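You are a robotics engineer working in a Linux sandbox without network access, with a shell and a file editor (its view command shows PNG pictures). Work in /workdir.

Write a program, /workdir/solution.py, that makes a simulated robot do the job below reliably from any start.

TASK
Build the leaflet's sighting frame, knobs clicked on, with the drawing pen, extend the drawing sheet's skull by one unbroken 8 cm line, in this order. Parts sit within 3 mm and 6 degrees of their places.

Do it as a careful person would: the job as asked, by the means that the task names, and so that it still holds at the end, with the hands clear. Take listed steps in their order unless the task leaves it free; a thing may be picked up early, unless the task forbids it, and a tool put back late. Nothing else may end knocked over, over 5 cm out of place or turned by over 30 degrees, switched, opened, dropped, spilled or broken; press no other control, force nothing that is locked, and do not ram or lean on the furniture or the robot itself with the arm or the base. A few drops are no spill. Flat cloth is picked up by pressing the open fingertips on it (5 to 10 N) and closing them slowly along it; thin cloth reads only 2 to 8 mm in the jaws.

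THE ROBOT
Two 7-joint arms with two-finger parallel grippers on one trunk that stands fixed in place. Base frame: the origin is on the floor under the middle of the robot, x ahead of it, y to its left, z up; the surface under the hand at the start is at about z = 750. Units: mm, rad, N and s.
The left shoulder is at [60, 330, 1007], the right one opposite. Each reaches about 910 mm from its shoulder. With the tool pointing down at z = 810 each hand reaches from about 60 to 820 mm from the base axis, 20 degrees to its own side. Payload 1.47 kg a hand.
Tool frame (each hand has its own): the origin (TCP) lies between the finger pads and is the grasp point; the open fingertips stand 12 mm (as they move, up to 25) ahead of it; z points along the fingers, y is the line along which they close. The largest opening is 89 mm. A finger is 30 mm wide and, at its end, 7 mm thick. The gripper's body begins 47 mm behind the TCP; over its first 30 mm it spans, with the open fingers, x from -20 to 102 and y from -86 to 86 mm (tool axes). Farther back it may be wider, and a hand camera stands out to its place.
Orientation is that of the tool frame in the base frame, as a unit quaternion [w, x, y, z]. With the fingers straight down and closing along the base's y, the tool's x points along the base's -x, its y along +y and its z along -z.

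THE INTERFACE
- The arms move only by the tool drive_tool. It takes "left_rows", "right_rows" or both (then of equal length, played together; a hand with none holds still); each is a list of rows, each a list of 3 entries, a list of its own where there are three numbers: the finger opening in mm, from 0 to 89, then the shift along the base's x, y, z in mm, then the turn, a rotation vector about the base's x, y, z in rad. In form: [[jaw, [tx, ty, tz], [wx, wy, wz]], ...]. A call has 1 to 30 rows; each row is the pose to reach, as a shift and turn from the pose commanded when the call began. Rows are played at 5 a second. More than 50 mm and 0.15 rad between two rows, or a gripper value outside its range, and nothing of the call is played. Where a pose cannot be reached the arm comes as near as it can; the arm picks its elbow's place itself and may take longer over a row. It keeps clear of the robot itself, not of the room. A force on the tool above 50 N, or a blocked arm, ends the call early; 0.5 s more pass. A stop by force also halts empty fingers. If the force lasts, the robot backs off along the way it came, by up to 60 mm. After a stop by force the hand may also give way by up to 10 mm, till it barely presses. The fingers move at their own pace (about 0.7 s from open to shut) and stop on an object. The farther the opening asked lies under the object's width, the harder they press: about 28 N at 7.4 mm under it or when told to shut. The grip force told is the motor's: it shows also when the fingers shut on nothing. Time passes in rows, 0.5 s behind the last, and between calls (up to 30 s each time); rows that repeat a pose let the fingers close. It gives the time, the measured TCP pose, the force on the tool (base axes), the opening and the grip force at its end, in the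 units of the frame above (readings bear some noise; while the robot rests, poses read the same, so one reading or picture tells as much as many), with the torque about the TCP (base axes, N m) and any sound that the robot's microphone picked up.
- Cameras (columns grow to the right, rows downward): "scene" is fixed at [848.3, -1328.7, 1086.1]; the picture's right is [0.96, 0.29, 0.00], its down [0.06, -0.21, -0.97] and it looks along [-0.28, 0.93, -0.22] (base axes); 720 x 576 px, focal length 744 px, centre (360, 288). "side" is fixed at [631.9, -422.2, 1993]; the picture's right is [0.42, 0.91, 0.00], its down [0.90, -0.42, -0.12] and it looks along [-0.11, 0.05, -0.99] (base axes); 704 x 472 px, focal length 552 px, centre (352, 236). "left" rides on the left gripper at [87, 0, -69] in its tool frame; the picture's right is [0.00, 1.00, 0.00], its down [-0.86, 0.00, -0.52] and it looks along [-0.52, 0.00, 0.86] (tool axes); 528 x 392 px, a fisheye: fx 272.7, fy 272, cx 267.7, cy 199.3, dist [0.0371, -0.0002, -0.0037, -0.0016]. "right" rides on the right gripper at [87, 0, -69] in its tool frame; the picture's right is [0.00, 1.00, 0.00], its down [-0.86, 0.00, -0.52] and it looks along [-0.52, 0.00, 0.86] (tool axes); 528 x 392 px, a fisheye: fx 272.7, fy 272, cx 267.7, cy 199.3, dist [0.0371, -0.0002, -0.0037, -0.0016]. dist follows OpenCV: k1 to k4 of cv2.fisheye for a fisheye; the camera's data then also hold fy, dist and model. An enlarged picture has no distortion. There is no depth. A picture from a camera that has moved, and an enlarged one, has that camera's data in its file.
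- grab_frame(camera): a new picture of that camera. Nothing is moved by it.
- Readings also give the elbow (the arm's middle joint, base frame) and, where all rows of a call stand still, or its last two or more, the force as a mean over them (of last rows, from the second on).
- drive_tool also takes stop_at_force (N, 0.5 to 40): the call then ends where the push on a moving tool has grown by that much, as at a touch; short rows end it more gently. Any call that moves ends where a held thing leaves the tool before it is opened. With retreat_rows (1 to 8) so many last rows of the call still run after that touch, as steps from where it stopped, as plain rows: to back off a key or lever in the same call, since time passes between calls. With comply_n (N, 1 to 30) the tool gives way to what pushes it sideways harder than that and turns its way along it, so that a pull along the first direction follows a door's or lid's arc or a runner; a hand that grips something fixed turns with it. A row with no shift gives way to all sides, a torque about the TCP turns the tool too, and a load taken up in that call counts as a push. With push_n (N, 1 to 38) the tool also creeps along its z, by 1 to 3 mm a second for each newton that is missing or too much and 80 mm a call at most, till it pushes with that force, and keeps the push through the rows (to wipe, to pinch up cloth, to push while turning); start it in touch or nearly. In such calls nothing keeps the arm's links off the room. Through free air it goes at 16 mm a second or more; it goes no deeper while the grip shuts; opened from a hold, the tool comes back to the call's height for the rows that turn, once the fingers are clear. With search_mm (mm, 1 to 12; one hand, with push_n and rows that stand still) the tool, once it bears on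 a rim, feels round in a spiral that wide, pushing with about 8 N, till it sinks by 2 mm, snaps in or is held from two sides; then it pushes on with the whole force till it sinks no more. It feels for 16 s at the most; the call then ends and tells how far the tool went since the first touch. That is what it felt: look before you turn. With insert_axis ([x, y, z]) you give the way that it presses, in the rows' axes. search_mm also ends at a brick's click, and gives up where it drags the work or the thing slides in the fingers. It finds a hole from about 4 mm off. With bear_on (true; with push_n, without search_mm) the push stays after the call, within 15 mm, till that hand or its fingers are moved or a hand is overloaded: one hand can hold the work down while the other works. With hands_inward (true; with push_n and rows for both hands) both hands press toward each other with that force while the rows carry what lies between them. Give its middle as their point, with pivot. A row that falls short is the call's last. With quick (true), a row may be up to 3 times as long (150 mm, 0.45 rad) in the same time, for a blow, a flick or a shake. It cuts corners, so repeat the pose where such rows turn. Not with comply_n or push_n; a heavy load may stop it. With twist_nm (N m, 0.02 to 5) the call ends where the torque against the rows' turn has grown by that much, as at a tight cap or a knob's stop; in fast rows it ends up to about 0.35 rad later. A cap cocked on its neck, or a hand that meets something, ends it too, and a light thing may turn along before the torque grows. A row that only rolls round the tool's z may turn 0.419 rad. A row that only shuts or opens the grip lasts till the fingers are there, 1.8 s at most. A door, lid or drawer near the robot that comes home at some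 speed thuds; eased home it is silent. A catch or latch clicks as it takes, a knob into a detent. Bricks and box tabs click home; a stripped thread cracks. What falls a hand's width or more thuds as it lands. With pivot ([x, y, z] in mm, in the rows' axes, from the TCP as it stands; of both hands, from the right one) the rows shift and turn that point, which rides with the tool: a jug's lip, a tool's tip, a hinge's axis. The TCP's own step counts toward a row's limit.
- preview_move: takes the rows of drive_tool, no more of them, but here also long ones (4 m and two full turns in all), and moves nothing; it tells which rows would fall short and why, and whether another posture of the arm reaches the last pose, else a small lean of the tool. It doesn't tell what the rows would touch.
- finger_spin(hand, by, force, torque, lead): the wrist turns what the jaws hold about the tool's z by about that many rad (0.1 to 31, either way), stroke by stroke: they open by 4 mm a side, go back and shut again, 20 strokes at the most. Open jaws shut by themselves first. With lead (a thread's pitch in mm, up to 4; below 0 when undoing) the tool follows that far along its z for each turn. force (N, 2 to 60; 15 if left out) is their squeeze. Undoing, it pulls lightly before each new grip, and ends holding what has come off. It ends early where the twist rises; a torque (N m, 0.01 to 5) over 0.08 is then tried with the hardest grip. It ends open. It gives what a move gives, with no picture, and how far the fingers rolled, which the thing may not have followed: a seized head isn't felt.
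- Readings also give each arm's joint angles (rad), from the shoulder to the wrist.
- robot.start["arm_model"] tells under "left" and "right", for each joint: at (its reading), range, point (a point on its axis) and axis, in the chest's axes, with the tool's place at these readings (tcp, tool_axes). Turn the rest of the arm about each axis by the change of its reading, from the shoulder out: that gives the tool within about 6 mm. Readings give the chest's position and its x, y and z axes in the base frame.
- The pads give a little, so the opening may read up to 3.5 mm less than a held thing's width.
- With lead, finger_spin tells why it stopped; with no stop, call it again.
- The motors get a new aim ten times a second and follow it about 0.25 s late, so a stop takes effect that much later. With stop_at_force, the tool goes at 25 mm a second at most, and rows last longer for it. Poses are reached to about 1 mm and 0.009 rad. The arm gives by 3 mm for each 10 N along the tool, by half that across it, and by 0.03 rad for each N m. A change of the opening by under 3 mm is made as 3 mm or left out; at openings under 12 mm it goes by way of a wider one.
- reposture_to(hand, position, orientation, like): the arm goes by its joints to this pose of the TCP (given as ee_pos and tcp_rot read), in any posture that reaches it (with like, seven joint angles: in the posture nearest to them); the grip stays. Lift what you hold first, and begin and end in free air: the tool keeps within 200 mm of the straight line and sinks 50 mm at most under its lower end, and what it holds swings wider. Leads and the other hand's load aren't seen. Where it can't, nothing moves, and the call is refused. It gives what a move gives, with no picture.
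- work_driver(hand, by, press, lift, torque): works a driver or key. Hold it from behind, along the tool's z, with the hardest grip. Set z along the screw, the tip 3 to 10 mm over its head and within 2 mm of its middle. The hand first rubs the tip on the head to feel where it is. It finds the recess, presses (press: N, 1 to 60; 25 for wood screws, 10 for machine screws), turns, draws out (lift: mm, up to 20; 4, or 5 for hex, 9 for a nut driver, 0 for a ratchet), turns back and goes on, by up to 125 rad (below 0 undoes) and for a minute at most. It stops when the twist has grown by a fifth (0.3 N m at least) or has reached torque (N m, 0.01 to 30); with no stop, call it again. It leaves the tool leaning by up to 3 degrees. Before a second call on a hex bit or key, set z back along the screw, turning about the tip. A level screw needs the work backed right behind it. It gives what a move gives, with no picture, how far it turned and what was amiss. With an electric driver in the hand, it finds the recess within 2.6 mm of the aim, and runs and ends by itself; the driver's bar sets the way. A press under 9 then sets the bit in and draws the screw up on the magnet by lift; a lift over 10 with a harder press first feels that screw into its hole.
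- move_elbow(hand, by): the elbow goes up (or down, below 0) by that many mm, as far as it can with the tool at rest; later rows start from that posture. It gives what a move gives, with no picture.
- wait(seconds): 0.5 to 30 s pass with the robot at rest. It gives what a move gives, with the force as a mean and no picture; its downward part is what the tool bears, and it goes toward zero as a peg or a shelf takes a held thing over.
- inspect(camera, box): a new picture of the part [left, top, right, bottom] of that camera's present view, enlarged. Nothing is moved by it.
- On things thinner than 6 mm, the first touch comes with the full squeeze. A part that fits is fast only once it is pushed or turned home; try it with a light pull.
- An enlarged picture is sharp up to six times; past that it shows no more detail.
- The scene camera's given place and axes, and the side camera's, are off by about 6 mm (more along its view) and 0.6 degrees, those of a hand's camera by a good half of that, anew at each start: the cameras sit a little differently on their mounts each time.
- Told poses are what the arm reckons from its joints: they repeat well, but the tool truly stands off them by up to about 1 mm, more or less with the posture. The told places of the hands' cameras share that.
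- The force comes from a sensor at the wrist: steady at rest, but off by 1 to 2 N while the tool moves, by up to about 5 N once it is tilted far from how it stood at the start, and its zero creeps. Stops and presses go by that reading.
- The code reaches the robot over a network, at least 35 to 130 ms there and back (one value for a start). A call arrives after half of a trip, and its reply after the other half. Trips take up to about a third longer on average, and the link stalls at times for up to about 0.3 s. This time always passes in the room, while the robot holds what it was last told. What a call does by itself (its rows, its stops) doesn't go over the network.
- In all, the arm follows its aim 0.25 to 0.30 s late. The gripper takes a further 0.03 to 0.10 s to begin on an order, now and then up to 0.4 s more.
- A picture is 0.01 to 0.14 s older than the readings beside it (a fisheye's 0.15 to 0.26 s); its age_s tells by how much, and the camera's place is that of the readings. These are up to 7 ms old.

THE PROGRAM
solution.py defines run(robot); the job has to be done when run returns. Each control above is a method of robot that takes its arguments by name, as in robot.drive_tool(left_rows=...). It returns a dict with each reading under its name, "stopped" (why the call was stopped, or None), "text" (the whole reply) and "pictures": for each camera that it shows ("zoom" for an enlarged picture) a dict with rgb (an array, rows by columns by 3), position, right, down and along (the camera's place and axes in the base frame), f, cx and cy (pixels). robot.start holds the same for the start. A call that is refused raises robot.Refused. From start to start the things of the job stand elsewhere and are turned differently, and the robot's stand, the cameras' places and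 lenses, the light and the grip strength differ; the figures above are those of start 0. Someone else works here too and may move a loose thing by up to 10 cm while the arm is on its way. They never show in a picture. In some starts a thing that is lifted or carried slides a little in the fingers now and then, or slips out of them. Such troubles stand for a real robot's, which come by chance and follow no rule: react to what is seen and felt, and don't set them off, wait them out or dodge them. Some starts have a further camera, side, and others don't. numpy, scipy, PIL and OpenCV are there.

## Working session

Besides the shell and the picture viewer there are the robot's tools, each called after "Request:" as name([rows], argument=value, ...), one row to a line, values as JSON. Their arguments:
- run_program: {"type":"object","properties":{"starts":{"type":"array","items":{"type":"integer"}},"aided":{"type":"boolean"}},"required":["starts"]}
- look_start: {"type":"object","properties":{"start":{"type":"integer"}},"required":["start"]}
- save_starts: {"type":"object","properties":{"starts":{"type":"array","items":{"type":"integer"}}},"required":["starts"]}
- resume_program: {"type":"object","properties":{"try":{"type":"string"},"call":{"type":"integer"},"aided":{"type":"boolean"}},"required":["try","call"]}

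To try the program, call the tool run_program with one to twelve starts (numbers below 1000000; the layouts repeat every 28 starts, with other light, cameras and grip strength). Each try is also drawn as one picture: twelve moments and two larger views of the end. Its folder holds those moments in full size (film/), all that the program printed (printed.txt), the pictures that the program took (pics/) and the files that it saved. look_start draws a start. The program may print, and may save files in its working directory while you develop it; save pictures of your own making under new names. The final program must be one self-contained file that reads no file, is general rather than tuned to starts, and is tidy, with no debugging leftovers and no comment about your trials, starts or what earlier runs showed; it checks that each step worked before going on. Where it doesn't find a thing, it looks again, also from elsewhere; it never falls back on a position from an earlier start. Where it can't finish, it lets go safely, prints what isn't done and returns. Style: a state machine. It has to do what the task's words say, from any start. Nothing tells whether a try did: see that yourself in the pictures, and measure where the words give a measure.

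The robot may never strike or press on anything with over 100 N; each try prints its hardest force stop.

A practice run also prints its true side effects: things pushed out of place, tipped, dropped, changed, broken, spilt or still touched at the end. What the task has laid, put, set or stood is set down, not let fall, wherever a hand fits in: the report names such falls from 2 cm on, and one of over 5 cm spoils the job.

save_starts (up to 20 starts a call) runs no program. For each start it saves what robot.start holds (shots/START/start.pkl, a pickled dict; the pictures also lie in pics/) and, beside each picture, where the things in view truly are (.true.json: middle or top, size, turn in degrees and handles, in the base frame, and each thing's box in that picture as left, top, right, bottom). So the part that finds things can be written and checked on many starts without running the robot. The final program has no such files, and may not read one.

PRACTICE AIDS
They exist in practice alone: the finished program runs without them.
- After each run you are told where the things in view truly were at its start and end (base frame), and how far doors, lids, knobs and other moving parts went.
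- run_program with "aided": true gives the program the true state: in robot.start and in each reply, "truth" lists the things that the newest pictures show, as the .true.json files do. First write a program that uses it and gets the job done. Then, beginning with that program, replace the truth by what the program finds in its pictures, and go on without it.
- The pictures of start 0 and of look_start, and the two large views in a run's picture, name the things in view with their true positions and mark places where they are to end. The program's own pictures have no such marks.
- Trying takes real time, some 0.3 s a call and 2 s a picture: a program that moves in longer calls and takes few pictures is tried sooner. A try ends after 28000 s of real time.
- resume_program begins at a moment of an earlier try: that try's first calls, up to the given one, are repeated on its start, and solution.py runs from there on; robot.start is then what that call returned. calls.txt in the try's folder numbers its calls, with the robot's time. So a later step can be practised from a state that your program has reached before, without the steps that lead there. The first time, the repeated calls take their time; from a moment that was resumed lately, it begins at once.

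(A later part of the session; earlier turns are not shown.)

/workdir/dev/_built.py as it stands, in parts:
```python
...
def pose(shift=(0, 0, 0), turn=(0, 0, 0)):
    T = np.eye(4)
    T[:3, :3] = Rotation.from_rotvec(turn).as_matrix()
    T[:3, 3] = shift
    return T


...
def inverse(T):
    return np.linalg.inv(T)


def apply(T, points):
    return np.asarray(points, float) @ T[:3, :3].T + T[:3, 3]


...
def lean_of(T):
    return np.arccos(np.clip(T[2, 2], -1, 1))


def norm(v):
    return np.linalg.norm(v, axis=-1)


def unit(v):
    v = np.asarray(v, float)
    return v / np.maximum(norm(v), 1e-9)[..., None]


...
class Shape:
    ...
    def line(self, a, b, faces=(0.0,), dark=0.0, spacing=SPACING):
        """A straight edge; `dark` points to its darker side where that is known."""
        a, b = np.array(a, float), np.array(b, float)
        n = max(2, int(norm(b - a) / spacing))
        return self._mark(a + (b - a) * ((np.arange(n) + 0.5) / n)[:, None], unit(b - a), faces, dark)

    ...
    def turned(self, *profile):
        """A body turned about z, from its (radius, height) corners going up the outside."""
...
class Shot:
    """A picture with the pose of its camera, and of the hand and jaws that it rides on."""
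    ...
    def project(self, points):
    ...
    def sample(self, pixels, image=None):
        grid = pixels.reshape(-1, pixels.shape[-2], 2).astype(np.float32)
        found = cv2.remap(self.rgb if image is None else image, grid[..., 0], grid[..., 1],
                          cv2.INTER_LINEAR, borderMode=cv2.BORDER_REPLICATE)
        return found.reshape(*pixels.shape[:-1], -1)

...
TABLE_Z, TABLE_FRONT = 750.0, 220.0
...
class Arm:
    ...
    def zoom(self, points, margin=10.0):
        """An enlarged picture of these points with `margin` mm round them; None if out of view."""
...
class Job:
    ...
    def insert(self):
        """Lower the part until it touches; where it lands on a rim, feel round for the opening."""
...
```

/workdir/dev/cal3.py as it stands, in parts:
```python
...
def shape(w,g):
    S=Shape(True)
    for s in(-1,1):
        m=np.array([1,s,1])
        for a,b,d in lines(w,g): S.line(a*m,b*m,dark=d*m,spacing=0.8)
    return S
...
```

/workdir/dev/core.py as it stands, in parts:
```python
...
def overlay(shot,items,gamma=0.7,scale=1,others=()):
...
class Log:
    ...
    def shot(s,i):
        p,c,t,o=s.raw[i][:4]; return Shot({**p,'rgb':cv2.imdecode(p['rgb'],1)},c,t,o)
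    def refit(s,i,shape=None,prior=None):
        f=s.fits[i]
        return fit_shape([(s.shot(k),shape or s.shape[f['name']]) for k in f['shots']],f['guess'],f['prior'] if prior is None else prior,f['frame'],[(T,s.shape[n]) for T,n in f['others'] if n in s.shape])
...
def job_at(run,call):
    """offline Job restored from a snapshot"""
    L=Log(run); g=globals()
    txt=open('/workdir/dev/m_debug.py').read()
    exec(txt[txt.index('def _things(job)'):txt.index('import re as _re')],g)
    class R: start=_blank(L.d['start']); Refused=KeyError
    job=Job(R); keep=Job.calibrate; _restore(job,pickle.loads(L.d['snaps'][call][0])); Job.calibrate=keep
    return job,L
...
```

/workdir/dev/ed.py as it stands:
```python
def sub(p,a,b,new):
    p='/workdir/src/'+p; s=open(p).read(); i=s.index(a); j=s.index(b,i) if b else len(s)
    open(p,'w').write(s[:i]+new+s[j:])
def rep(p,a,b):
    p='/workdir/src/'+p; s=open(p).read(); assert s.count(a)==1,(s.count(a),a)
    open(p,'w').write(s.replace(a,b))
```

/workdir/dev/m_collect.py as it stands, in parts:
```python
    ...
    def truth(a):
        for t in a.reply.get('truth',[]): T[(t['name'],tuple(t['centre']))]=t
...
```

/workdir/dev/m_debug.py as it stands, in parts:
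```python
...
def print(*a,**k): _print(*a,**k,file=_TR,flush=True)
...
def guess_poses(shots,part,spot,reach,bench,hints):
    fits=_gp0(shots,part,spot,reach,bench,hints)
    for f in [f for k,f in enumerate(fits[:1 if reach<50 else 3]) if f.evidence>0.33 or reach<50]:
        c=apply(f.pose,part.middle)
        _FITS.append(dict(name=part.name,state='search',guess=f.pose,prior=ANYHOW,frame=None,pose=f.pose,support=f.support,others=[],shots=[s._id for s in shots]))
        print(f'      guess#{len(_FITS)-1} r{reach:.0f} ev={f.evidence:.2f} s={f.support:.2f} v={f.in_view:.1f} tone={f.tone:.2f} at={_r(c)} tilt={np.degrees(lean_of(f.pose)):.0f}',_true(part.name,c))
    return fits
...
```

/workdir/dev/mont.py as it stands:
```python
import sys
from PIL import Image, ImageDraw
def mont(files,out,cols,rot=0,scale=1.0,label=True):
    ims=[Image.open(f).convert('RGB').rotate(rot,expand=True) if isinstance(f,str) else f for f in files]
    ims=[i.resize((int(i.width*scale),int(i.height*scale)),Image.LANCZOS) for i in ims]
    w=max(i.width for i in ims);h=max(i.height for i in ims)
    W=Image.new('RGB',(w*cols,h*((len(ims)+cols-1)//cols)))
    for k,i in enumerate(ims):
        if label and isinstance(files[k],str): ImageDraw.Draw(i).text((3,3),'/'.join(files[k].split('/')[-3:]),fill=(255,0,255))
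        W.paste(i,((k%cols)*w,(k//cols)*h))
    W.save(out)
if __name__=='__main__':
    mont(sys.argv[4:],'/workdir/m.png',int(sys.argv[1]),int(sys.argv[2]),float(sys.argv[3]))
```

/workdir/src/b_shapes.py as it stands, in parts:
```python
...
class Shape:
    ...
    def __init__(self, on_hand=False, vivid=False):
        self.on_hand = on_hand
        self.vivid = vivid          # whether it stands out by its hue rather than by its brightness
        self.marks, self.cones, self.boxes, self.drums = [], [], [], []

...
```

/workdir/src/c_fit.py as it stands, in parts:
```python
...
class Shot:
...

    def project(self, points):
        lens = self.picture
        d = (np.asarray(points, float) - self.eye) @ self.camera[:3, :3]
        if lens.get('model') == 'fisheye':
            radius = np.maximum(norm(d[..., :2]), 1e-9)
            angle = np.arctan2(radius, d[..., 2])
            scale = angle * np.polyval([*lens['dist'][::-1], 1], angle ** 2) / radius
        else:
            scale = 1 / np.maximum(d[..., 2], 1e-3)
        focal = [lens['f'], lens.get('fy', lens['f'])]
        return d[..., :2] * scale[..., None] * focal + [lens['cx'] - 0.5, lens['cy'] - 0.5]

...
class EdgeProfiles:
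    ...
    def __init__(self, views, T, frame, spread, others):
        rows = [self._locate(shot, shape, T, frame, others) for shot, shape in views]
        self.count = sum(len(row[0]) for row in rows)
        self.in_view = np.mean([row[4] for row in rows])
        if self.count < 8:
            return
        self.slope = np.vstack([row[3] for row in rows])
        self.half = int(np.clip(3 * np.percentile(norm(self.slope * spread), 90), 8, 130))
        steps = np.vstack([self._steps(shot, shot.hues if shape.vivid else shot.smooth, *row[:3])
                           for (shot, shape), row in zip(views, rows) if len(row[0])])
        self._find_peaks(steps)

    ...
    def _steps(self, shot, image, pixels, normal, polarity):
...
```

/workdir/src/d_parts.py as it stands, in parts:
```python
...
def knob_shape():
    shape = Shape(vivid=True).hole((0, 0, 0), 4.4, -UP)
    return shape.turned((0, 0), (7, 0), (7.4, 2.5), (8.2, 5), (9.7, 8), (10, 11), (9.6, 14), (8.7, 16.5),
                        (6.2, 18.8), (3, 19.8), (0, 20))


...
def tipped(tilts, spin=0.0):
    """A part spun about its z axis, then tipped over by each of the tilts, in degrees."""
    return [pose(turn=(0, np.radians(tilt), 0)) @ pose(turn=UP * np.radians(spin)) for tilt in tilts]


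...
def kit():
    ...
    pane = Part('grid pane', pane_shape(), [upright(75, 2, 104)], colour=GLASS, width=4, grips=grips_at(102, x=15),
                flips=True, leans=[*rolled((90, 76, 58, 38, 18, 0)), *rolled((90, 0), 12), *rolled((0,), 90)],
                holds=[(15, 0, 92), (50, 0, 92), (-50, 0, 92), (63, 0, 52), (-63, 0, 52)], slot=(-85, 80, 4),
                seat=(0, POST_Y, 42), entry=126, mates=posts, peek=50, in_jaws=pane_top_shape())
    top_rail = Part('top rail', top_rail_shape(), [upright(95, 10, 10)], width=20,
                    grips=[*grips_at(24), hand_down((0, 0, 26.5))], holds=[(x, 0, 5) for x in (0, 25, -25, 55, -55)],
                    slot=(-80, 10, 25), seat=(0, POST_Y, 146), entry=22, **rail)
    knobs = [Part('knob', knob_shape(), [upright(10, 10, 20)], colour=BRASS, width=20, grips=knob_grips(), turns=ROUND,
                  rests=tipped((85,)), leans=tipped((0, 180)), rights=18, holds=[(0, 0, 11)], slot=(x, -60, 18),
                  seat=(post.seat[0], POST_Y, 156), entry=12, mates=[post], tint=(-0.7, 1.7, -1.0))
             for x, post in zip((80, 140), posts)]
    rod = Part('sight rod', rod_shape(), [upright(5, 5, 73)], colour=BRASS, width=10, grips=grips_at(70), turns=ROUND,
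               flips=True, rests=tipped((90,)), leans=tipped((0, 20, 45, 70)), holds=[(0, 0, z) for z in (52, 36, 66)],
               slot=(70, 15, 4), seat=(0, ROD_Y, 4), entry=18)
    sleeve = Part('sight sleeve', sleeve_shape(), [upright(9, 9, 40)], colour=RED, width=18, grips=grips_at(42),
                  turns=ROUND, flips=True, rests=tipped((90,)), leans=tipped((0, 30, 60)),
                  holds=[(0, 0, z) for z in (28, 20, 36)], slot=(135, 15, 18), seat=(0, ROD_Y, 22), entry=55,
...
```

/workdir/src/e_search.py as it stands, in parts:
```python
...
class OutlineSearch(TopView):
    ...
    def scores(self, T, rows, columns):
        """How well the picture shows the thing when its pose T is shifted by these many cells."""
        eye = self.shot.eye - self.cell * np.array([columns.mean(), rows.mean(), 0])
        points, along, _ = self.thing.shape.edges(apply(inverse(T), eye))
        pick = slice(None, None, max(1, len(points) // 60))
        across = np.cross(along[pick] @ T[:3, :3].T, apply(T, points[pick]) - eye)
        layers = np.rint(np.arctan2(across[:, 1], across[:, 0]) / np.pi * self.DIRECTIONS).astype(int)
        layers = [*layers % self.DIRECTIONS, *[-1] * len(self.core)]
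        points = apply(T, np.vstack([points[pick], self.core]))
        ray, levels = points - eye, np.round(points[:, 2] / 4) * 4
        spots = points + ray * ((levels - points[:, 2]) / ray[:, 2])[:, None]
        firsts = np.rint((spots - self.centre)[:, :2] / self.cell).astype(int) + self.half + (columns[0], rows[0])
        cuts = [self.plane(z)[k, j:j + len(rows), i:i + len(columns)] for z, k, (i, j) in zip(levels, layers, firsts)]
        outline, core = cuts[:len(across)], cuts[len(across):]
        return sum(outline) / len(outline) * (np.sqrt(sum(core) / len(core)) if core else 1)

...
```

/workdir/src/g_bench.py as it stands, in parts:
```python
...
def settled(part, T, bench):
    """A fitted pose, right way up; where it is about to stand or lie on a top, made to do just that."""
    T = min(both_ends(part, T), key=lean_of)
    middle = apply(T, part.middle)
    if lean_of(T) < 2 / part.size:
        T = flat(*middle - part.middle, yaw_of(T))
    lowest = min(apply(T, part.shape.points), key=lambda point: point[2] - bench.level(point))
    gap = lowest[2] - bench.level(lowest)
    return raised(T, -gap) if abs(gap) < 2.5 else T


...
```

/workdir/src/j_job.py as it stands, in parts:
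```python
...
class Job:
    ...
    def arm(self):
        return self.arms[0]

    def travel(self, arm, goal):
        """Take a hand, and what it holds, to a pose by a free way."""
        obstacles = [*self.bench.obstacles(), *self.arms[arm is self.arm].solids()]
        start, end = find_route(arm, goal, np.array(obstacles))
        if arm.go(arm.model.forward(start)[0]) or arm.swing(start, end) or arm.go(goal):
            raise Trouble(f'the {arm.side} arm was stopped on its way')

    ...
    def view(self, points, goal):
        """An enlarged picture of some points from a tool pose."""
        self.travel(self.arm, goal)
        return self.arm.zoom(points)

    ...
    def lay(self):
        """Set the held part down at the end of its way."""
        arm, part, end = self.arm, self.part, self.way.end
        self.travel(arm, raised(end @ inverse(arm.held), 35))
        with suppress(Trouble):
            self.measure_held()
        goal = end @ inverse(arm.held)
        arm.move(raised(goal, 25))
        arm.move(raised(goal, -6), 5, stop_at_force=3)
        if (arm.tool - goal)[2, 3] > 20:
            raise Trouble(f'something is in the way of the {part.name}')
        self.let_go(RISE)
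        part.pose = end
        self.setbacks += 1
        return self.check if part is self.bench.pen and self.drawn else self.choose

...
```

```bash
cd /workdir && export OMP_NUM_THREADS=1 OPENBLAS_NUM_THREADS=1 && cat > /tmp/k1.py <<'E'
exec(open('/workdir/dev/core.py').read())
ims=[]
for r,ids in (('028_start14',(229,248,301)),('028_start4',(144,173,193))):
    L=Log(r)
    for i in ids:
        f=L.fits[i]; s=L.shot(f['shots'][0])
        c=s.project(apply(f['pose'],[0,0,10])); rad=int(17*s.picture['f']/norm(apply(f['pose'],[0,0,10])-s.eye))
        for items in ([],[(f['pose'],L.shape['knob'],(0,255,0))]):
            im=overlay(s,items,0.8,1).crop((int(c[0])-rad,int(c[1])-rad,int(c[0])+rad,int(c[1])+rad)).resize((260,260),Image.BICUBIC)
            ims.append(im)
        print(r,i,rad,s.rgb.shape,f['support'])
mont(ims,'/workdir/m.png',4)
E
python /tmp/k1.py
```

```text
028_start14 229 149 (528, 528, 3) 0.392681243829526
028_start14 248 134 (528, 528, 3) 0.45969925629728897
028_start14 301 134 (528, 528, 3) 0.4510380900085324
028_start4 144 134 (528, 528, 3) 0.455024371239437
028_start4 173 129 (528, 528, 3) 0.4849558145873172
028_start4 193 135 (528, 528, 3) 0.5396767058768623
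```

View /workdir/m.png

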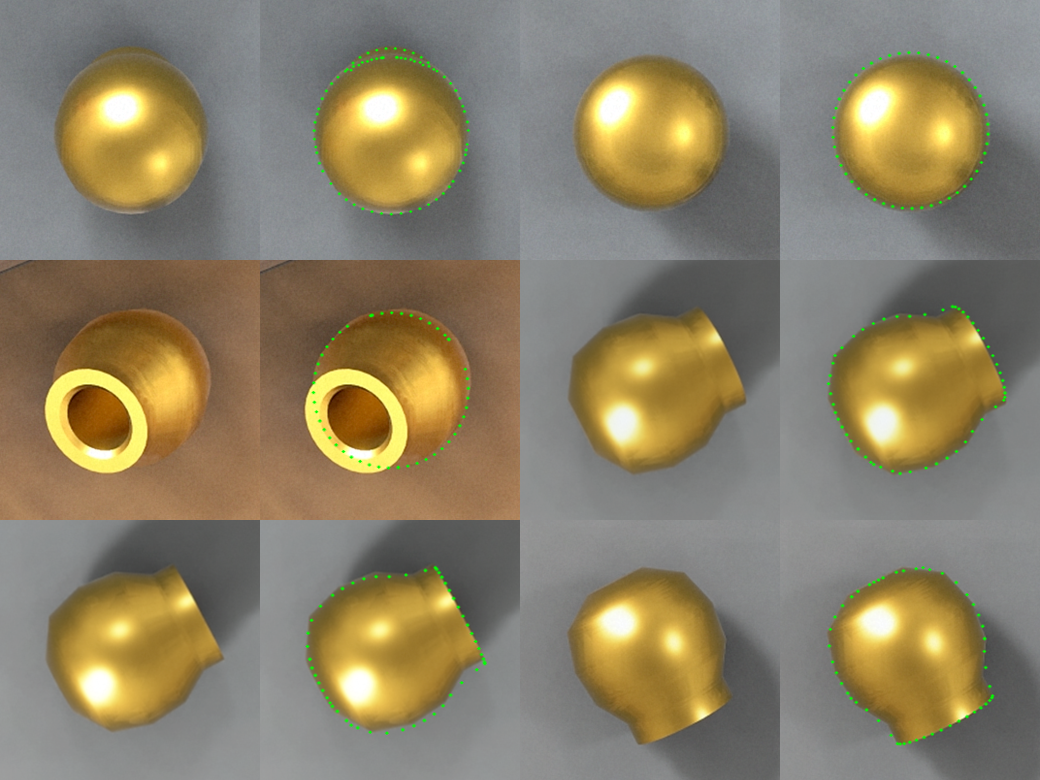

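```bash
cd /workdir && export OMP_NUM_THREADS=1 OPENBLAS_NUM_THREADS=1 && cat > /tmp/k2.py <<'E'
exec(open('/workdir/dev/core.py').read())
from scipy.optimize import least_squares
L=Log('028_start4'); data=[]
for i in (144,148,173,193):
    f=L.fits[i]; views=[]
    for k in f['shots']:
        s=L.shot(k); h=np.log(s.smooth+10); v=h[...,0]-h[...,2]
        c=s.project(apply(f['pose'],[0,0,10]))
        bg=np.median(v); m=(v>bg+0.25).astype(np.uint8)
        cs=cv2.findContours(m,cv2.RETR_EXTERNAL,cv2.CHAIN_APPROX_NONE)[0]
        cs=[q for q in cs if cv2.pointPolygonTest(q,(float(c[0]),float(c[1])),False)>0]
        if cs and bg<0.2: views.append((s,cs[0][::4,0].astype(float)))
    print(i,len(views),np.degrees(lean_of(f['pose'])))
    if len(views)==2: data.append((f['pose'],views))
P0=np.array([(6.5,0),(6.1,2.6),(9,7),(10,11.5),(8.5,16),(5,19.2),(0,20)],float)
def sdf(prof,r,z):
    pts=np.vstack([[0,0],prof]); q=np.stack([r,z],-1)[...,None,:]
    a,b=pts[:-1],pts[1:]; t=np.clip(((q-a)*(b-a)).sum(-1)/((b-a)**2).sum(-1),0,1)
    d=norm(q-a-t[...,None]*(b-a)).min(-1)
    inside=(z>0)&(z<prof[-1,1])&(r<np.interp(z,prof[:,1],prof[:,0]))
    return np.where(inside,-d,d)
def res(x):
    prof=P0.copy(); prof.ravel()[[0,2,3,4,5,6,7,8,9,10,11,13]]+=x[:12]; out=[]
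    for n,(T,views) in enumerate(data):
        T=T@pose(x[12+5*n:15+5*n],np.r_[x[15+5*n:17+5*n],0])
        for s,px in views:
            p=s.picture; d=unit(np.c_[(px+0.5-[p['cx'],p['cy']])/p['f'],np.ones(len(px))])@s.camera[:3,:3].T
            t0=(apply(T,[0,0,10])-s.eye)@d.T
            q=apply(inverse(T),s.eye+d[:,None]*(t0[:,None]+np.linspace(-9,9,61))[...,None])
            out.append(sdf(prof,norm(q[...,:2]),q[...,2]).min(1))
    out.append(x[:12]*0.05); out.append([30*(prof[3,0]-10)])
    return np.concatenate(out)
r=least_squares(res,np.zeros(12+5*len(data)),loss='soft_l1',f_scale=0.1,diff_step=None,max_nfev=25)
prof=P0.copy(); prof.ravel()[[0,2,3,4,5,6,7,8,9,10,11,13]]+=r.x[:12]; print(prof.round(2), np.median(np.abs(r.fun)), np.percentile(np.abs(r.fun),90))
E
time python /tmp/k2.py
```

```text
144 2 78.07453844300713
148 2 78.21617504980773
173 2 82.84792212277141
193 2 83.70748906413317
[[ 39.36   0.  ]
 [  5.87  -0.58]
 [ 19.48  28.62]
 [ 10.05   9.6 ]
 [  9.01  15.51]
 [  4.25  21.78]
 [  0.   -50.78]] 0.016108436496164086 0.06686382485793052
real	0m36.374s
user	0m35.767s
sys	0m0.132s
```

```bash
cd /workdir && export OMP_NUM_THREADS=1 OPENBLAS_NUM_THREADS=1 && sed -i 's/r=least_squares(res,np.zeros(12+5\*len(data)),/B=np.r_[[1.3]*12,[2,2,2,.3,.3]*len(data)]; r=least_squares(res,np.zeros(12+5*len(data)),bounds=(-B,B),/' /tmp/k2.py && time python /tmp/k2.py
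```

```text
144 2 78.07453844300713
148 2 78.21617504980773
173 2 82.84792212277141
193 2 83.70748906413317
[[ 7.33  0.  ]
 [ 6.68  2.58]
 [ 9.14  6.36]
 [ 9.99 12.48]
 [ 8.31 14.7 ]
 [ 6.3  20.5 ]
 [ 0.   18.7 ]] 0.38992697299013424 6.697779690107241
real	0m37.619s
user	0m37.156s
sys	0m0.089s
```

```bash
cd /workdir && export OMP_NUM_THREADS=1 OPENBLAS_NUM_THREADS=1 && cat > /tmp/k3.py <<'E'
exec(open('/workdir/dev/core.py').read())
L=Log('028_start4'); ims=[]
for i in (173,193):
    f=L.fits[i]; s=L.shot(f['shots'][0]); T=f['pose']; c=apply(T,[0,0,10]); v=unit(c-s.eye); ax=T[:3,2]
    print(np.degrees(np.arcsin(v@ax)))
    side=unit(np.cross(ax,v)); k=22
    R,Z=np.meshgrid(np.arange(-12,12,1/k),np.arange(22,-2,-1/k))
    im=s.sample(s.project(T[:3,3]+R[...,None]*side+Z[...,None]*ax)).clip(0,255).astype(np.uint8).copy()
    for g in range(0,25,2):
        cv2.line(im,(g*k,0),(g*k,24*k),(0,90,255) if g==12 else (255,255,255),1) ; cv2.line(im,(0,g*k),(24*k,g*k),(255,255,255),1)
    ims.append(Image.fromarray(im))
mont(ims,'/workdir/m.png',2)
E
python /tmp/k3.py
```

```text
-0.10069930289155345
-6.295791754467218
```

View /workdir/m.png

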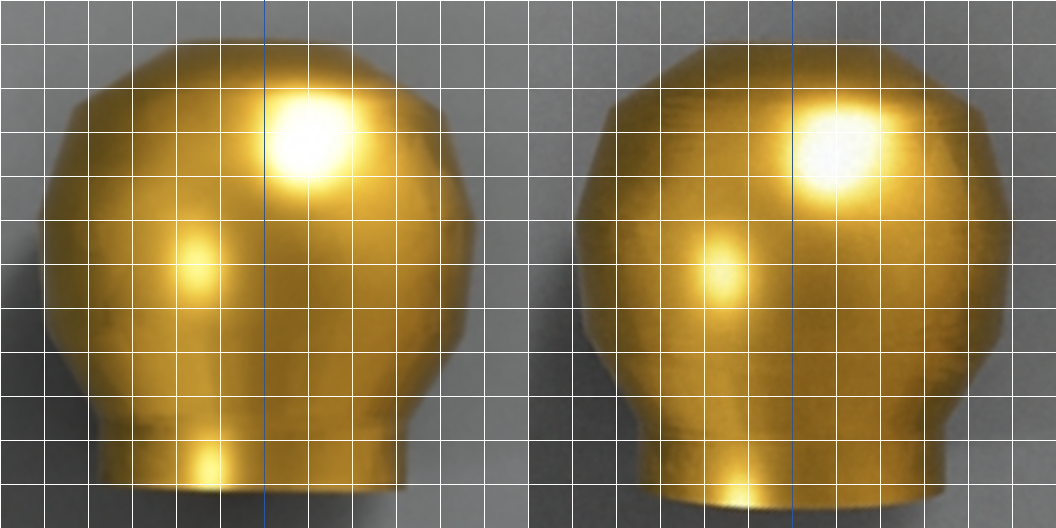

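```bash
cd /workdir && export OMP_NUM_THREADS=1 OPENBLAS_NUM_THREADS=1 && python - <<'E'
import sys; sys.path.insert(0,'dev')
from ed import *
rep('d_parts.py','''    return shape.turned((0, 0), (7, 0), (7.4, 2.5), (8.2, 5), (9.7, 8), (10, 11), (9.6, 14), (8.7, 16.5),
                        (6.2, 18.8), (3, 19.8), (0, 20))''','''    return shape.turned((0, 0), (7, 0), (7, 3), (9.5, 7), (10, 12), (8.5, 17), (4, 20), (0, 20))''')
rep('d_parts.py','''rests=tipped((85,)), leans=tipped((0, 180)), rights=18''','''rests=tipped((84,)), leans=tipped((0, 107, 146, 180)), rights=18''')
rep('e_search.py','''        return sum(outline) / len(outline) * (np.sqrt(sum(core) / len(core)) if core else 1)''','''        match = sum(outline, np.zeros((len(rows), len(columns)))) / max(1, len(outline))
        return match * (np.sqrt(sum(core) / len(core)) if core else 1)''')
E
cat > /tmp/k4.py <<'E'
exec(open('/workdir/dev/core.py').read())
for r in ('028_start14','028_start4','028_start15','028_start17'):
    L=Log(r); sh=L.shape['knob']; out=[]
    for i,f in enumerate(L.fits):
        if f['name']!='knob' or f['support']<0.3: continue
        if f['state']=='search' and L.shot(f['shots'][0]).picture['f']<1000: continue
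        res=[]
        for v in (True,False):
            sh.vivid=v; res.append(L.refit(i).support)
        print(r[-2:],i,f['state'][:7],'%.2f -> %.2f %.2f'%(f['support'],*res),end=' | ')
    print()
E
python /tmp/k4.py
```

```text
14 229 approac 0.39 -> 0.41 0.62 | 14 248 search 0.46 -> 0.44 0.59 | 14 252 search 0.40 -> 0.42 0.56 | 14 256 search 0.36 -> 0.35 0.48 | 14 276 search 0.37 -> 0.35 0.54 | 14 277 search 0.32 -> 0.33 0.48 | 14 281 search 0.50 -> 0.51 0.67 | 14 282 approac 0.46 -> 0.42 0.58 | 14 301 search 0.45 -> 0.43 0.45 | 14 305 search 0.42 -> 0.41 0.44 | 14 315 search 0.39 -> 0.40 0.43 | 14 334 search 0.42 -> 0.41 0.42 | 14 357 search 0.34 -> 0.33 0.38 | 
t4 125 approac 0.47 -> 0.51 0.77 | t4 144 search 0.46 -> 0.40 0.50 | t4 148 search 0.43 -> 0.38 0.52 | t4 173 search 0.48 -> 0.53 0.54 | t4 174 approac 0.50 -> 0.65 0.72 | t4 193 search 0.54 -> 0.61 0.74 | t4 194 approac 0.44 -> 0.50 0.72 | t4 195 lay kno 0.54 -> 0.70 0.82 | t4 196 lay kno 0.37 -> 0.37 0.51 | t4 200 approac 0.60 -> 0.70 0.70 | t4 201 lay kno 0.57 -> 0.65 0.83 | t4 202 lay kno 0.56 -> 0.64 0.83 | t4 206 lay kno 0.53 -> 0.56 0.77 | t4 207 lay kno 0.51 -> 0.55 0.77 | t4 211 lay kno 0.40 -> 0.51 0.69 | t4 212 lay kno 0.39 -> 0.43 0.68 | t4 216 lay kno 0.31 -> 0.38 0.53 | t4 217 lay kno 0.30 -> 0.34 0.51 | t4 236 approac 0.33 -> 0.21 0.19 | t4 255 search 0.45 -> 0.45 0.57 | t4 259 search 0.47 -> 0.45 0.58 | t4 284 search 0.44 -> 0.44 0.53 | t4 288 search 0.46 -> 0.44 0.53 | 
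15 165 approac 0.44 -> 0.46 0.65 | 15 166 align k 0.60 -> 0.68 0.77 | 15 167 align k 0.60 -> 0.68 0.77 | 15 168 align k 0.60 -> 0.67 0.65 | 15 171 align k 0.59 -> 0.69 0.77 | 15 174 check k 0.53 -> 0.58 0.69 | 15 175 approac 0.43 -> 0.51 0.58 | 15 176 align k 0.56 -> 0.66 0.72 | 15 177 align k 0.56 -> 0.66 0.72 | 15 178 align k 0.51 -> 0.65 0.13 | 15 181 align k 0.55 -> 0.64 0.73 | 15 184 check k 0.54 -> 0.60 0.71 | 
17 230 approac 0.43 -> 0.46 0.68 | 17 231 align k 0.69 -> 0.72 0.80 | 17 232 align k 0.68 -> 0.72 0.80 | 17 233 align k 0.68 -> 0.73 0.15 | 17 236 align k 0.66 -> 0.71 0.78 | 17 239 check k 0.54 -> 0.60 0.71 | 17 240 approac 0.42 -> 0.48 0.64 | 17 241 align k 0.59 -> 0.67 0.79 | 17 242 align k 0.60 -> 0.67 0.79 | 17 243 align k 0.60 -> 0.68 0.12 | 17 246 align k 0.59 -> 0.68 0.76 | 17 249 check k 0.54 -> 0.59 0.70 | 
```

```bash
cd /workdir && cat dev/evs.py dev/ds.py
```

```text
# evs.py part-indices... : evaluate guess_poses on the drop set
exec(open('/workdir/dev/ds.py').read())
import time as _t
want=set(map(int,sys.argv[2].split(','))); out={}
for r in samples():
    if r['part'] not in want or not r['truth'] or r['truth']['centre'][2]<700: continue
    shots=[shot_of(r,k) for k in 'AB']; P=r['P']; c=np.array(r['truth']['centre']); t0=_t.time()
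    if None in shots: print(r['s'],P.name,'no view'); continue
    fits=guess_poses(shots,P,r['near'],150,r['bench'])
    if P.name=='knob': fits=[f for f in fits if all(norm(apply(f.pose,P.middle)-q)>8 for q in r['prev'])]
    err=[norm(apply(f.pose,P.middle)-c) for f in fits]; ok=[i for i,e in enumerate(err) if e<6]; bad=[i for i,e in enumerate(err) if e>15]
    tl=lambda f:round(np.degrees(lean_of(f.pose)))
    print(r['s'],P.name,'t',r['truth']['tilt'],'d%.0f'%np.abs(c-r['near'])[:2].max(),'|',(f"rank {ok[0]} ev {fits[ok[0]].evidence:.2f} s {fits[ok[0]].support:.2f} tone {fits[ok[0]].tone:.2f} err {err[ok[0]]:.1f} tilt {tl(fits[ok[0]])}" if ok else f'MISS nearest {min(err):.0f}'),'| false %.2f %.2f'%((fits[bad[0]].evidence,fits[bad[0]].tone) if bad else (0,0)),'%.0fs'%(_t.time()-t0),flush=True)
    out[(r['s'],r['part'])]=fits[:8]
pickle.dump({k:[(f.pose,f.support,f.in_view) for f in v] for k,v in out.items()},open(f'/tmp/evs_{sys.argv[1]}.pkl','wb'))
exec(open('/workdir/dev/core.py').read())
TN={'post':'grooved post','knob':'post knob'}
def samples(starts=range(14,26),run='027'):
    for s in starts:
        r=f'{run}_start{s}'; L=Log(r); prev=[]
        for rec in pickle.load(open(rundir(r)+'/rec.pkl','rb')):
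            rec['run']=r; rec['s']=s; rec['L']=L
            b=rec['bench']=Bench(); d=pickle.loads(L.d['snaps'][rec['snap']][-1]); 
            for t,v in zip([b.board,b.base,b.leaflet,*b.parts],d['things']): vars(t).update(v)
            p=rec['P']=b.parts[rec['part']]; p.pose=None
            known=[apply(o.pose,o.middle) for o in b.parts if o.name==p.name and o.pose is not None]+[np.array(t['centre']) for n,t in prev if n==p.name]
            c=[t for t in rec['all'] if t['name']==TN.get(p.name,p.name) and all(norm(t['centre']-k)>8 for k in known)]
            rec['truth']=min(c,key=lambda t:norm((t['centre']-rec['near'])[:2])) if c else None
            rec['prev']=[np.array(t['centre']) for n,t in prev]
            if rec['truth']: prev.append((p.name,rec['truth']))
            yield rec
def shot_of(rec,k):
    i=rec['ids'].get(k); return None if i is None else rec['L'].shot(i)
NAMES=[p.name for p in Bench().parts]
```

```bash
cd /workdir && export OMP_NUM_THREADS=1 OPENBLAS_NUM_THREADS=1 && sed -i "s/fits=guess_poses(shots,P,r\['near'\],150,r\['bench'\])/P.shape.vivid=P.shape.vivid and 'plain' not in sys.argv[1]; fits=guess_poses(shots,P,r['near'],150,r['bench'],[])/" dev/evs.py && (python dev/evs.py viv 5,6 > /tmp/a.txt & python dev/evs.py plain 5,6 > /tmp/b.txt; wait); paste <(cut -d'|' -f1-3 /tmp/a.txt | sed 's/knob//; s/ s 0[.0-9]*//; s/ [0-9]*s$//') <(cut -d'|' -f2-3 /tmp/b.txt | sed 's/ s 0[.0-9]*//; s/ [0-9]*s$//') | sed 's/tone [0-9.]* //g'
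```

```text
14  t 85 d39 | rank 0 ev 0.74 err 1.0 tilt 10 | false 0.21 0.05	 rank 0 ev 0.62 err 2.7 tilt 4 | false 0.27 0.06
14  t 85 d58 | rank 0 ev 0.53 err 1.4 tilt 84 | false 0.07 0.00	 rank 0 ev 0.47 err 0.7 tilt 85 | false 0.10 0.00
15  t 84 d43 | rank 0 ev 0.69 err 1.8 tilt 4 | false 0.05 0.00	 rank 0 ev 0.50 err 2.1 tilt 94 | false 0.11 0.00
15  t 85 d41 | rank 0 ev 0.60 err 1.0 tilt 90 | false 0.02 0.00	 rank 1 ev 0.39 err 3.5 tilt 96 | false 0.44 0.57
16  t 84 d39 | rank 0 ev 0.67 err 0.7 tilt 5 | false 0.16 0.07	 rank 0 ev 0.59 err 2.5 tilt 5 | false 0.19 0.11
16  t 0 d160 | MISS nearest 23 | false 0.13 0.10	 MISS nearest 24 | false 0.18 0.09
17  t 0 d0 | rank 0 ev 0.49 err 1.6 tilt 175 | false 0.13 0.07	 rank 0 ev 0.32 err 3.4 tilt 145 | false 0.17 0.03
17  t 84 d116 | rank 0 ev 0.64 err 0.4 tilt 5 | false 0.16 0.07	 rank 0 ev 0.50 err 0.2 tilt 87 | false 0.21 0.06
19  t 85 d69 | rank 0 ev 0.74 err 1.3 tilt 7 | false 0.08 0.05	 rank 0 ev 0.61 err 3.0 tilt 5 | false 0.12 0.07
19  t 84 d33 | rank 0 ev 0.55 err 1.3 tilt 4 | false 0.13 0.12	 rank 0 ev 0.47 err 2.0 tilt 89 | false 0.20 0.08
20  t 0 d83 | rank 0 ev 0.72 err 3.1 tilt 11 | false 0.10 0.00	 rank 0 ev 0.52 err 2.0 tilt 6 | false 0.12 0.00
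21  t 0 d0 | rank 0 ev 0.42 err 2.7 tilt 144 | false 0.07 0.00	 MISS nearest 83 | false 0.05 0.00
21  t 0 d35 | rank 0 ev 0.64 err 5.4 tilt 10 | false 0.04 0.02	 MISS nearest 9 | false 0.06 0.00
22  t 84 d118 | rank 0 ev 0.66 err 2.2 tilt 16 | false 0.11 0.00	 rank 0 ev 0.56 err 3.0 tilt 12 | false 0.12 0.00
22  no view	22 knob no view
23  t 180 d32 | rank 0 ev 0.46 err 2.7 tilt 8 | false 0.14 0.00	 rank 0 ev 0.56 err 1.4 tilt 177 | false 0.16 0.01
24  t 0 d1 | rank 0 ev 0.47 err 1.9 tilt 174 | false 0.08 0.03	 rank 0 ev 0.38 err 3.9 tilt 78 | false 0.15 0.06
24  t 0 d90 | rank 0 ev 0.48 err 1.1 tilt 9 | false 0.22 0.42	 rank 0 ev 0.36 err 4.4 tilt 83 | false 0.31 0.33
25  t 0 d1 | MISS nearest 82 | false 0.10 0.00	 MISS nearest 7 | false 0.12 0.00
25  t 180 d21 | MISS nearest 7 | false 0.08 0.13	 MISS nearest 10 | false 0.14 0.13
```

```bash
cd /workdir && export OMP_NUM_THREADS=1 OPENBLAS_NUM_THREADS=1 && python - <<'E'
import sys; sys.path.insert(0,'dev')
from ed import *
rep('c_fit.py','''        steps = np.vstack([self._steps(shot, shot.hues if shape.vivid else shot.smooth, *row[:3])
                           for (shot, shape), row in zip(views, rows) if len(row[0])])
''','''        steps = np.vstack([self._steps(shot, shot.hues if shape.vivid and shot.scale(T) < 3 else shot.smooth, *row[:3])
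                           for (shot, shape), row in zip(views, rows) if len(row[0])])
''')
rep('c_fit.py','''    def project(self, points):
        lens''','''    def scale(self, T):
        """How many pixels a millimetre takes at the pose T."""
        return self.picture['f'] / norm(T[:3, 3] - self.eye)

    def project(self, points):
        lens''')
rep('b_shapes.py','''# whether it stands out by its hue rather than by its brightness''','''# whether, from afar, it stands out by its hue rather than its brightness''')
E
cat > /tmp/k5.py <<'E'
exec(open('/workdir/dev/core.py').read())
for r,ids in (('028_start14',(248,301,305,315,334)),('028_start4',(144,148,173,193,255,259,284))):
    L=Log(r); calls=sorted(L.d['snaps'])
    for i in ids:
        f=L.fits[i]; n=L.raw[f['shots'][0]][4]; job,_=job_at(r,max(c for c in calls if c<=n)); b=job.bench; P=job.part
        shots=[L.shot(k) for k in f['shots']]; c=apply(f['pose'],P.middle)
        fits=guess_poses(shots,P,np.r_[c[:2],TABLE_Z],12,b,[f['pose']])
        t=min([t for k,t in L.truth.values() if t['name']=='post knob'],key=lambda t:norm(t['centre']-c))
        print(r,i,'ev %.2f tilt %.0f'%(fits[0].evidence,np.degrees(lean_of(fits[0].pose))),apply(fits[0].pose,P.middle),t['centre'],t['tilt'],'scale %.1f'%shots[0].scale(f['pose']))
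E
time python /tmp/k5.py
```

```text
028_start14 248 ev 0.59 tilt 1 [338.435 168.324 776.941] [338.0, 169.0, 778.0] 0 scale 7.6
028_start14 301 ev 0.49 tilt 145 [484.871 -56.254 760.158] [485.0, -56.0, 760.0] 145 scale 7.5
028_start14 305 ev 0.47 tilt 145 [484.78  -56.169 760.547] [485.0, -56.0, 760.0] 145 scale 7.7
028_start14 315 ev 0.41 tilt 145 [484.934 -56.461 760.541] [485.0, -56.0, 760.0] 145 scale 7.6
028_start14 334 ev 0.48 tilt 146 [485.776 -56.396 760.273] [485.0, -56.0, 760.0] 145 scale 7.5
028_start4 144 ev 0.50 tilt 81 [417.1   193.812 774.107] [417.0, 194.0, 777.0] 85 scale 7.8
028_start4 148 ev 0.50 tilt 80 [417.093 193.918 776.377] [417.0, 194.0, 777.0] 85 scale 7.9
028_start4 173 ev 0.53 tilt 83 [416.633 193.917 778.327] [417.0, 194.0, 777.0] 85 scale 7.6
028_start4 193 ev 0.74 tilt 85 [417.684 194.089 776.934] [418.0, 194.0, 777.0] 85 scale 7.9
028_start4 255 ev 0.52 tilt 1 [422.877 460.024 759.762] [424.0, 459.0, 760.0] 0 scale 7.5
028_start4 259 ev 0.52 tilt 1 [422.851 459.993 760.112] [424.0, 459.0, 760.0] 0 scale 7.6
028_start4 284 ev 0.48 tilt 1 [422.765 460.224 759.499] [424.0, 459.0, 760.0] 0 scale 6.8
real	0m27.454s
user	0m26.672s
sys	0m0.456s
```

```bash
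cd /workdir && export OMP_NUM_THREADS=1 OPENBLAS_NUM_THREADS=1 && cat >> dev/core.py <<'E'
def halved(s,k=2):
    p=dict(s.picture); p['rgb']=cv2.resize(np.asarray(p['rgb']),None,fx=1/k,fy=1/k,interpolation=cv2.INTER_AREA)
    for a in('f','cx','cy','fy'):
        if a in p: p[a]=p[a]/k
    return Shot(p,s.camera,s.tool,s.opening)
E
sed -i 's/shots=\[L.shot(k) for k in f\[.shots.\]\]/shots=[halved(L.shot(k),float(sys.argv[1])) for k in f["shots"]]/' /tmp/k5.py; (python /tmp/k5.py 2 > /tmp/a.txt & python /tmp/k5.py 3 > /tmp/b.txt; wait); paste <(cut -d' ' -f2-6 /tmp/a.txt) <(cut -d' ' -f2- /tmp/b.txt)
```

```text
248 ev 0.62 tilt 1	248 ev 0.64 tilt 7 [337.721 168.376 775.391] [338.0, 169.0, 778.0] 0 scale 2.5
301 ev 0.56 tilt 146	301 ev 0.56 tilt 4 [484.94  -56.16  758.382] [485.0, -56.0, 760.0] 145 scale 2.5
305 ev 0.55 tilt 146	305 ev 0.55 tilt 5 [484.867 -56.065 758.839] [485.0, -56.0, 760.0] 145 scale 2.6
315 ev 0.53 tilt 146	315 ev 0.53 tilt 4 [484.998 -56.273 758.793] [485.0, -56.0, 760.0] 145 scale 2.5
334 ev 0.54 tilt 146	334 ev 0.56 tilt 2 [485.456 -56.307 758.887] [485.0, -56.0, 760.0] 145 scale 2.5
144 ev 0.65 tilt 81	144 ev 0.67 tilt 83 [416.784 194.36  776.276] [417.0, 194.0, 777.0] 85 scale 2.6
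148 ev 0.61 tilt 83	148 ev 0.65 tilt 83 [416.836 194.371 776.782] [417.0, 194.0, 777.0] 85 scale 2.6
173 ev 0.67 tilt 84	173 ev 0.67 tilt 83 [416.835 193.831 777.842] [417.0, 194.0, 777.0] 85 scale 2.5
193 ev 0.76 tilt 85	193 ev 0.72 tilt 88 [417.824 194.332 776.245] [418.0, 194.0, 777.0] 85 scale 2.6
255 ev 0.59 tilt 3	255 ev 0.60 tilt 15 [422.708 459.633 759.848] [424.0, 459.0, 760.0] 0 scale 2.5
259 ev 0.59 tilt 2	259 ev 0.58 tilt 15 [422.684 459.599 760.148] [424.0, 459.0, 760.0] 0 scale 2.5
284 ev 0.52 tilt 2	284 ev 0.57 tilt 7 [423.204 460.963 757.255] [424.0, 459.0, 760.0] 0 scale 2.3
```

```bash
cd /workdir && python - <<'E'
import sys; sys.path.insert(0,'dev')
from ed import *
rep('c_fit.py','''shot.scale(T) < 3 else''','''shot.scale(T) < 2.5 else''')
rep('g_bench.py','''    if lean_of(T) < 2 / part.size:''','''    if lean_of(T) < max(2 / part.size, np.radians(part.rights + 1)):''')
rep('j_job.py','''        part.pose = end
        self.setbacks += 1''','''        part.pose = settled(part, end, self.bench)
        self.setbacks += 1''')
rep('j_job.py','''        """An enlarged picture of some points from a tool pose."""
        self.travel(self.arm, goal)
        return self.arm.zoom(points)''','''        """An enlarged picture, of some points and at least 125 mm across, from a tool pose."""
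        self.travel(self.arm, goal)
        return self.arm.zoom(points, max(10, (125 - np.ptp(points, axis=0).max()) / 2))''')
E
dev/pq 028_start17 60 100 | grep -v 'fit#.*\(board\|leaflet\)' | head -40; echo ...;  dev/pq 028_start17 500 560 | grep -v 'fit#.*\(board\|leaflet\)'| head -50
```

```text
 == align post @62
 fit#30 post s=0.80/0.6 d=[0.2 0.0 -0.3] r=[-1 -5 -0] at=[454.1 -370.3 794.2]
 fit#32 post s=0.51/0.8 d=[-0.4 0.0 1.2] r=[-2 33 0] at=[453.6 -365.9 782.8]
 fit#34 post s=0.43/0.8 d=[-0.2 0.0 -1.0] r=[-1 9 0] at=[453.9 -368.7 774.9]
 fit#35 post s=0.79/0.5 d=[0.4 -0.0 -0.3] r=[0 -3 -0] at=[454.0 -370.3 794.5]
 held moved [0.3 0.1 -0.5] r=[-1 -8 -0] best=0.80
 fit#36 base s=0.67/0.4 d=[-0.2 0.8 0.1] r=[-0 -0 3] at=[396.8 -296.7 750.1]
 == insert post @66
 67 t93 drive r n5 j0 [0.0 0.0 -23.0] {sf: 5} -> [455.0 -370.5 878.6] F[-0.3 -0.1 0.8] w18.0 g28 STOP 5 (right) FORCE 
 == release post @67
 == check post @69
 fit#37 post s=0.79/0.9 d=[0.2 -0.3 0.7] r=[-4 1 -1] at=[455.1 -370.2 754.7]
 == choose post @71
 way seat right cost 3.5 lean 0.27 from [371 138 768] tilt 0 to [444 -290 782] 0s
 == approach bottom rail @71
 posture differs [0.28 0.06 0.26 2.04 0.10 0.92 -1.15] [0.53 0.06 0.00 2.04 0.12 0.92 -1.15]
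 fit#38 bottom rail s=0.75/1.0 d=[0.3 -1.7 -0.0] r=[8 4 -6] at=[369.3 138.0 768.0]
 == grasp bottom rail @78
 81 t112 drive r n4 j28 [0.3 10.7 -38.6] {sf: 4} -> [370.6 176.8 816.0] F[0.1 0.3 0.8] w28.4 g0 STOP 4 (right) FORCE 
 !! TROUBLE the fingers met something beside the bottom rail
 == recover bottom rail @81
 == survey bottom rail @84
 == resume bottom rail @98
 == choose bottom rail @98
 == search bottom rail @98
 guess#54 r150 ev=0.78 s=0.78 v=1.0 tone=0.87 at=[346.4 158.2 779.5] tilt=3 true [346.0, 158.0, 778.0] tilt 0
 guess#55 r150 ev=0.51 s=0.51 v=0.8 tone=0.87 at=[432.7 124.2 786.7] tilt=9 true [346.0, 158.0, 778.0] tilt 0
 guess#56 r150 ev=0.48 s=0.48 v=0.7 tone=0.82 at=[435.2 147.2 788.5] tilt=13 true [346.0, 158.0, 778.0] tilt 0
 guess#57 r12 ev=0.76 s=0.76 v=0.9 tone=0.84 at=[346.4 158.2 778.4] tilt=1 true [346.0, 158.0, 778.0] tilt 0
...
 == take_stock sight rod @501
 == choose sight rod @501
 way seat right cost 4.4 lean 0.60 from [479 -46 773] tilt 90 to [346 -303 754] 1s
 == approach sight rod @501
 fit#270 sight rod s=0.48/1.0 d=[-0.2 -0.2 -0.0] r=[-1 -1 4] at=[478.6 -46.3 773.0]
 == grasp sight rod @509
 512 t955 drive r n4 j18 [17.8 -13.9 -33.0] {sf: 4} -> [423.9 -3.8 798.7] F[-1.5 -0.4 0.1] w18.0 g0 
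 == lift sight rod @513
 == use sight rod @514
 == carry sight rod @514
 == align sight rod @520
 fit#271 sight rod s=0.66/0.6 d=[-0.8 -0.5 2.8] r=[3 -7 -2] at=[346.1 -307.1 793.1]
 held moved [-0.9 -0.8 2.8] r=[4 -9 -4] best=0.66
 fit#307 base s=0.72/0.4 d=[1.3 -0.2 -0.3] r=[0 1 -2] at=[397.1 -297.7 749.7]
 == insert sight rod @524
 525 t974 drive r n5 j0 [0.0 0.0 -23.0] {sf: 5} -> [331.9 -280.5 841.8] F[-2.0 -0.4 0.6] w9.6 g28 STOP 3 (right) FORCE 
 526 t991 drive r n2 j0 [0.0 0.0 0.0] {'push_n': 8, 'search_mm': 3, 'insert_axis': [0, 0, -1]} -> [333.1 -281.3 838.0] F[-2.6 -1.3 8.9] w9.6 g28 {'the right too
 528 t993 drive r n4 j0 [0.0 0.0 -17.0] {sf: 5} -> [331.8 -280.1 838.0] F[-1.8 -1.0 1.1] w10.0 g28 STOP 2 (right) FORCE 
 529 t1010 drive r n2 j0 [0.0 0.0 0.0] {'push_n': 8, 'search_mm': 3, 'insert_axis': [0, 0, -1]} -> [333.6 -281.8 834.6] F[-2.6 -0.6 6.3] w9.6 g28 {'the right to
 531 t1012 drive r n3 j0 [0.0 0.0 -13.6] {sf: 5} -> [331.4 -280.3 834.3] F[-2.2 -0.9 0.5] w9.6 g28 STOP 2 (right) FORCE 
 !! TROUBLE the sight rod stops 9 mm short of its seat
 == recover sight rod @531
 == survey sight rod @532
 == resume sight rod @547
 == use sight rod @547
 == carry sight rod @556
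```

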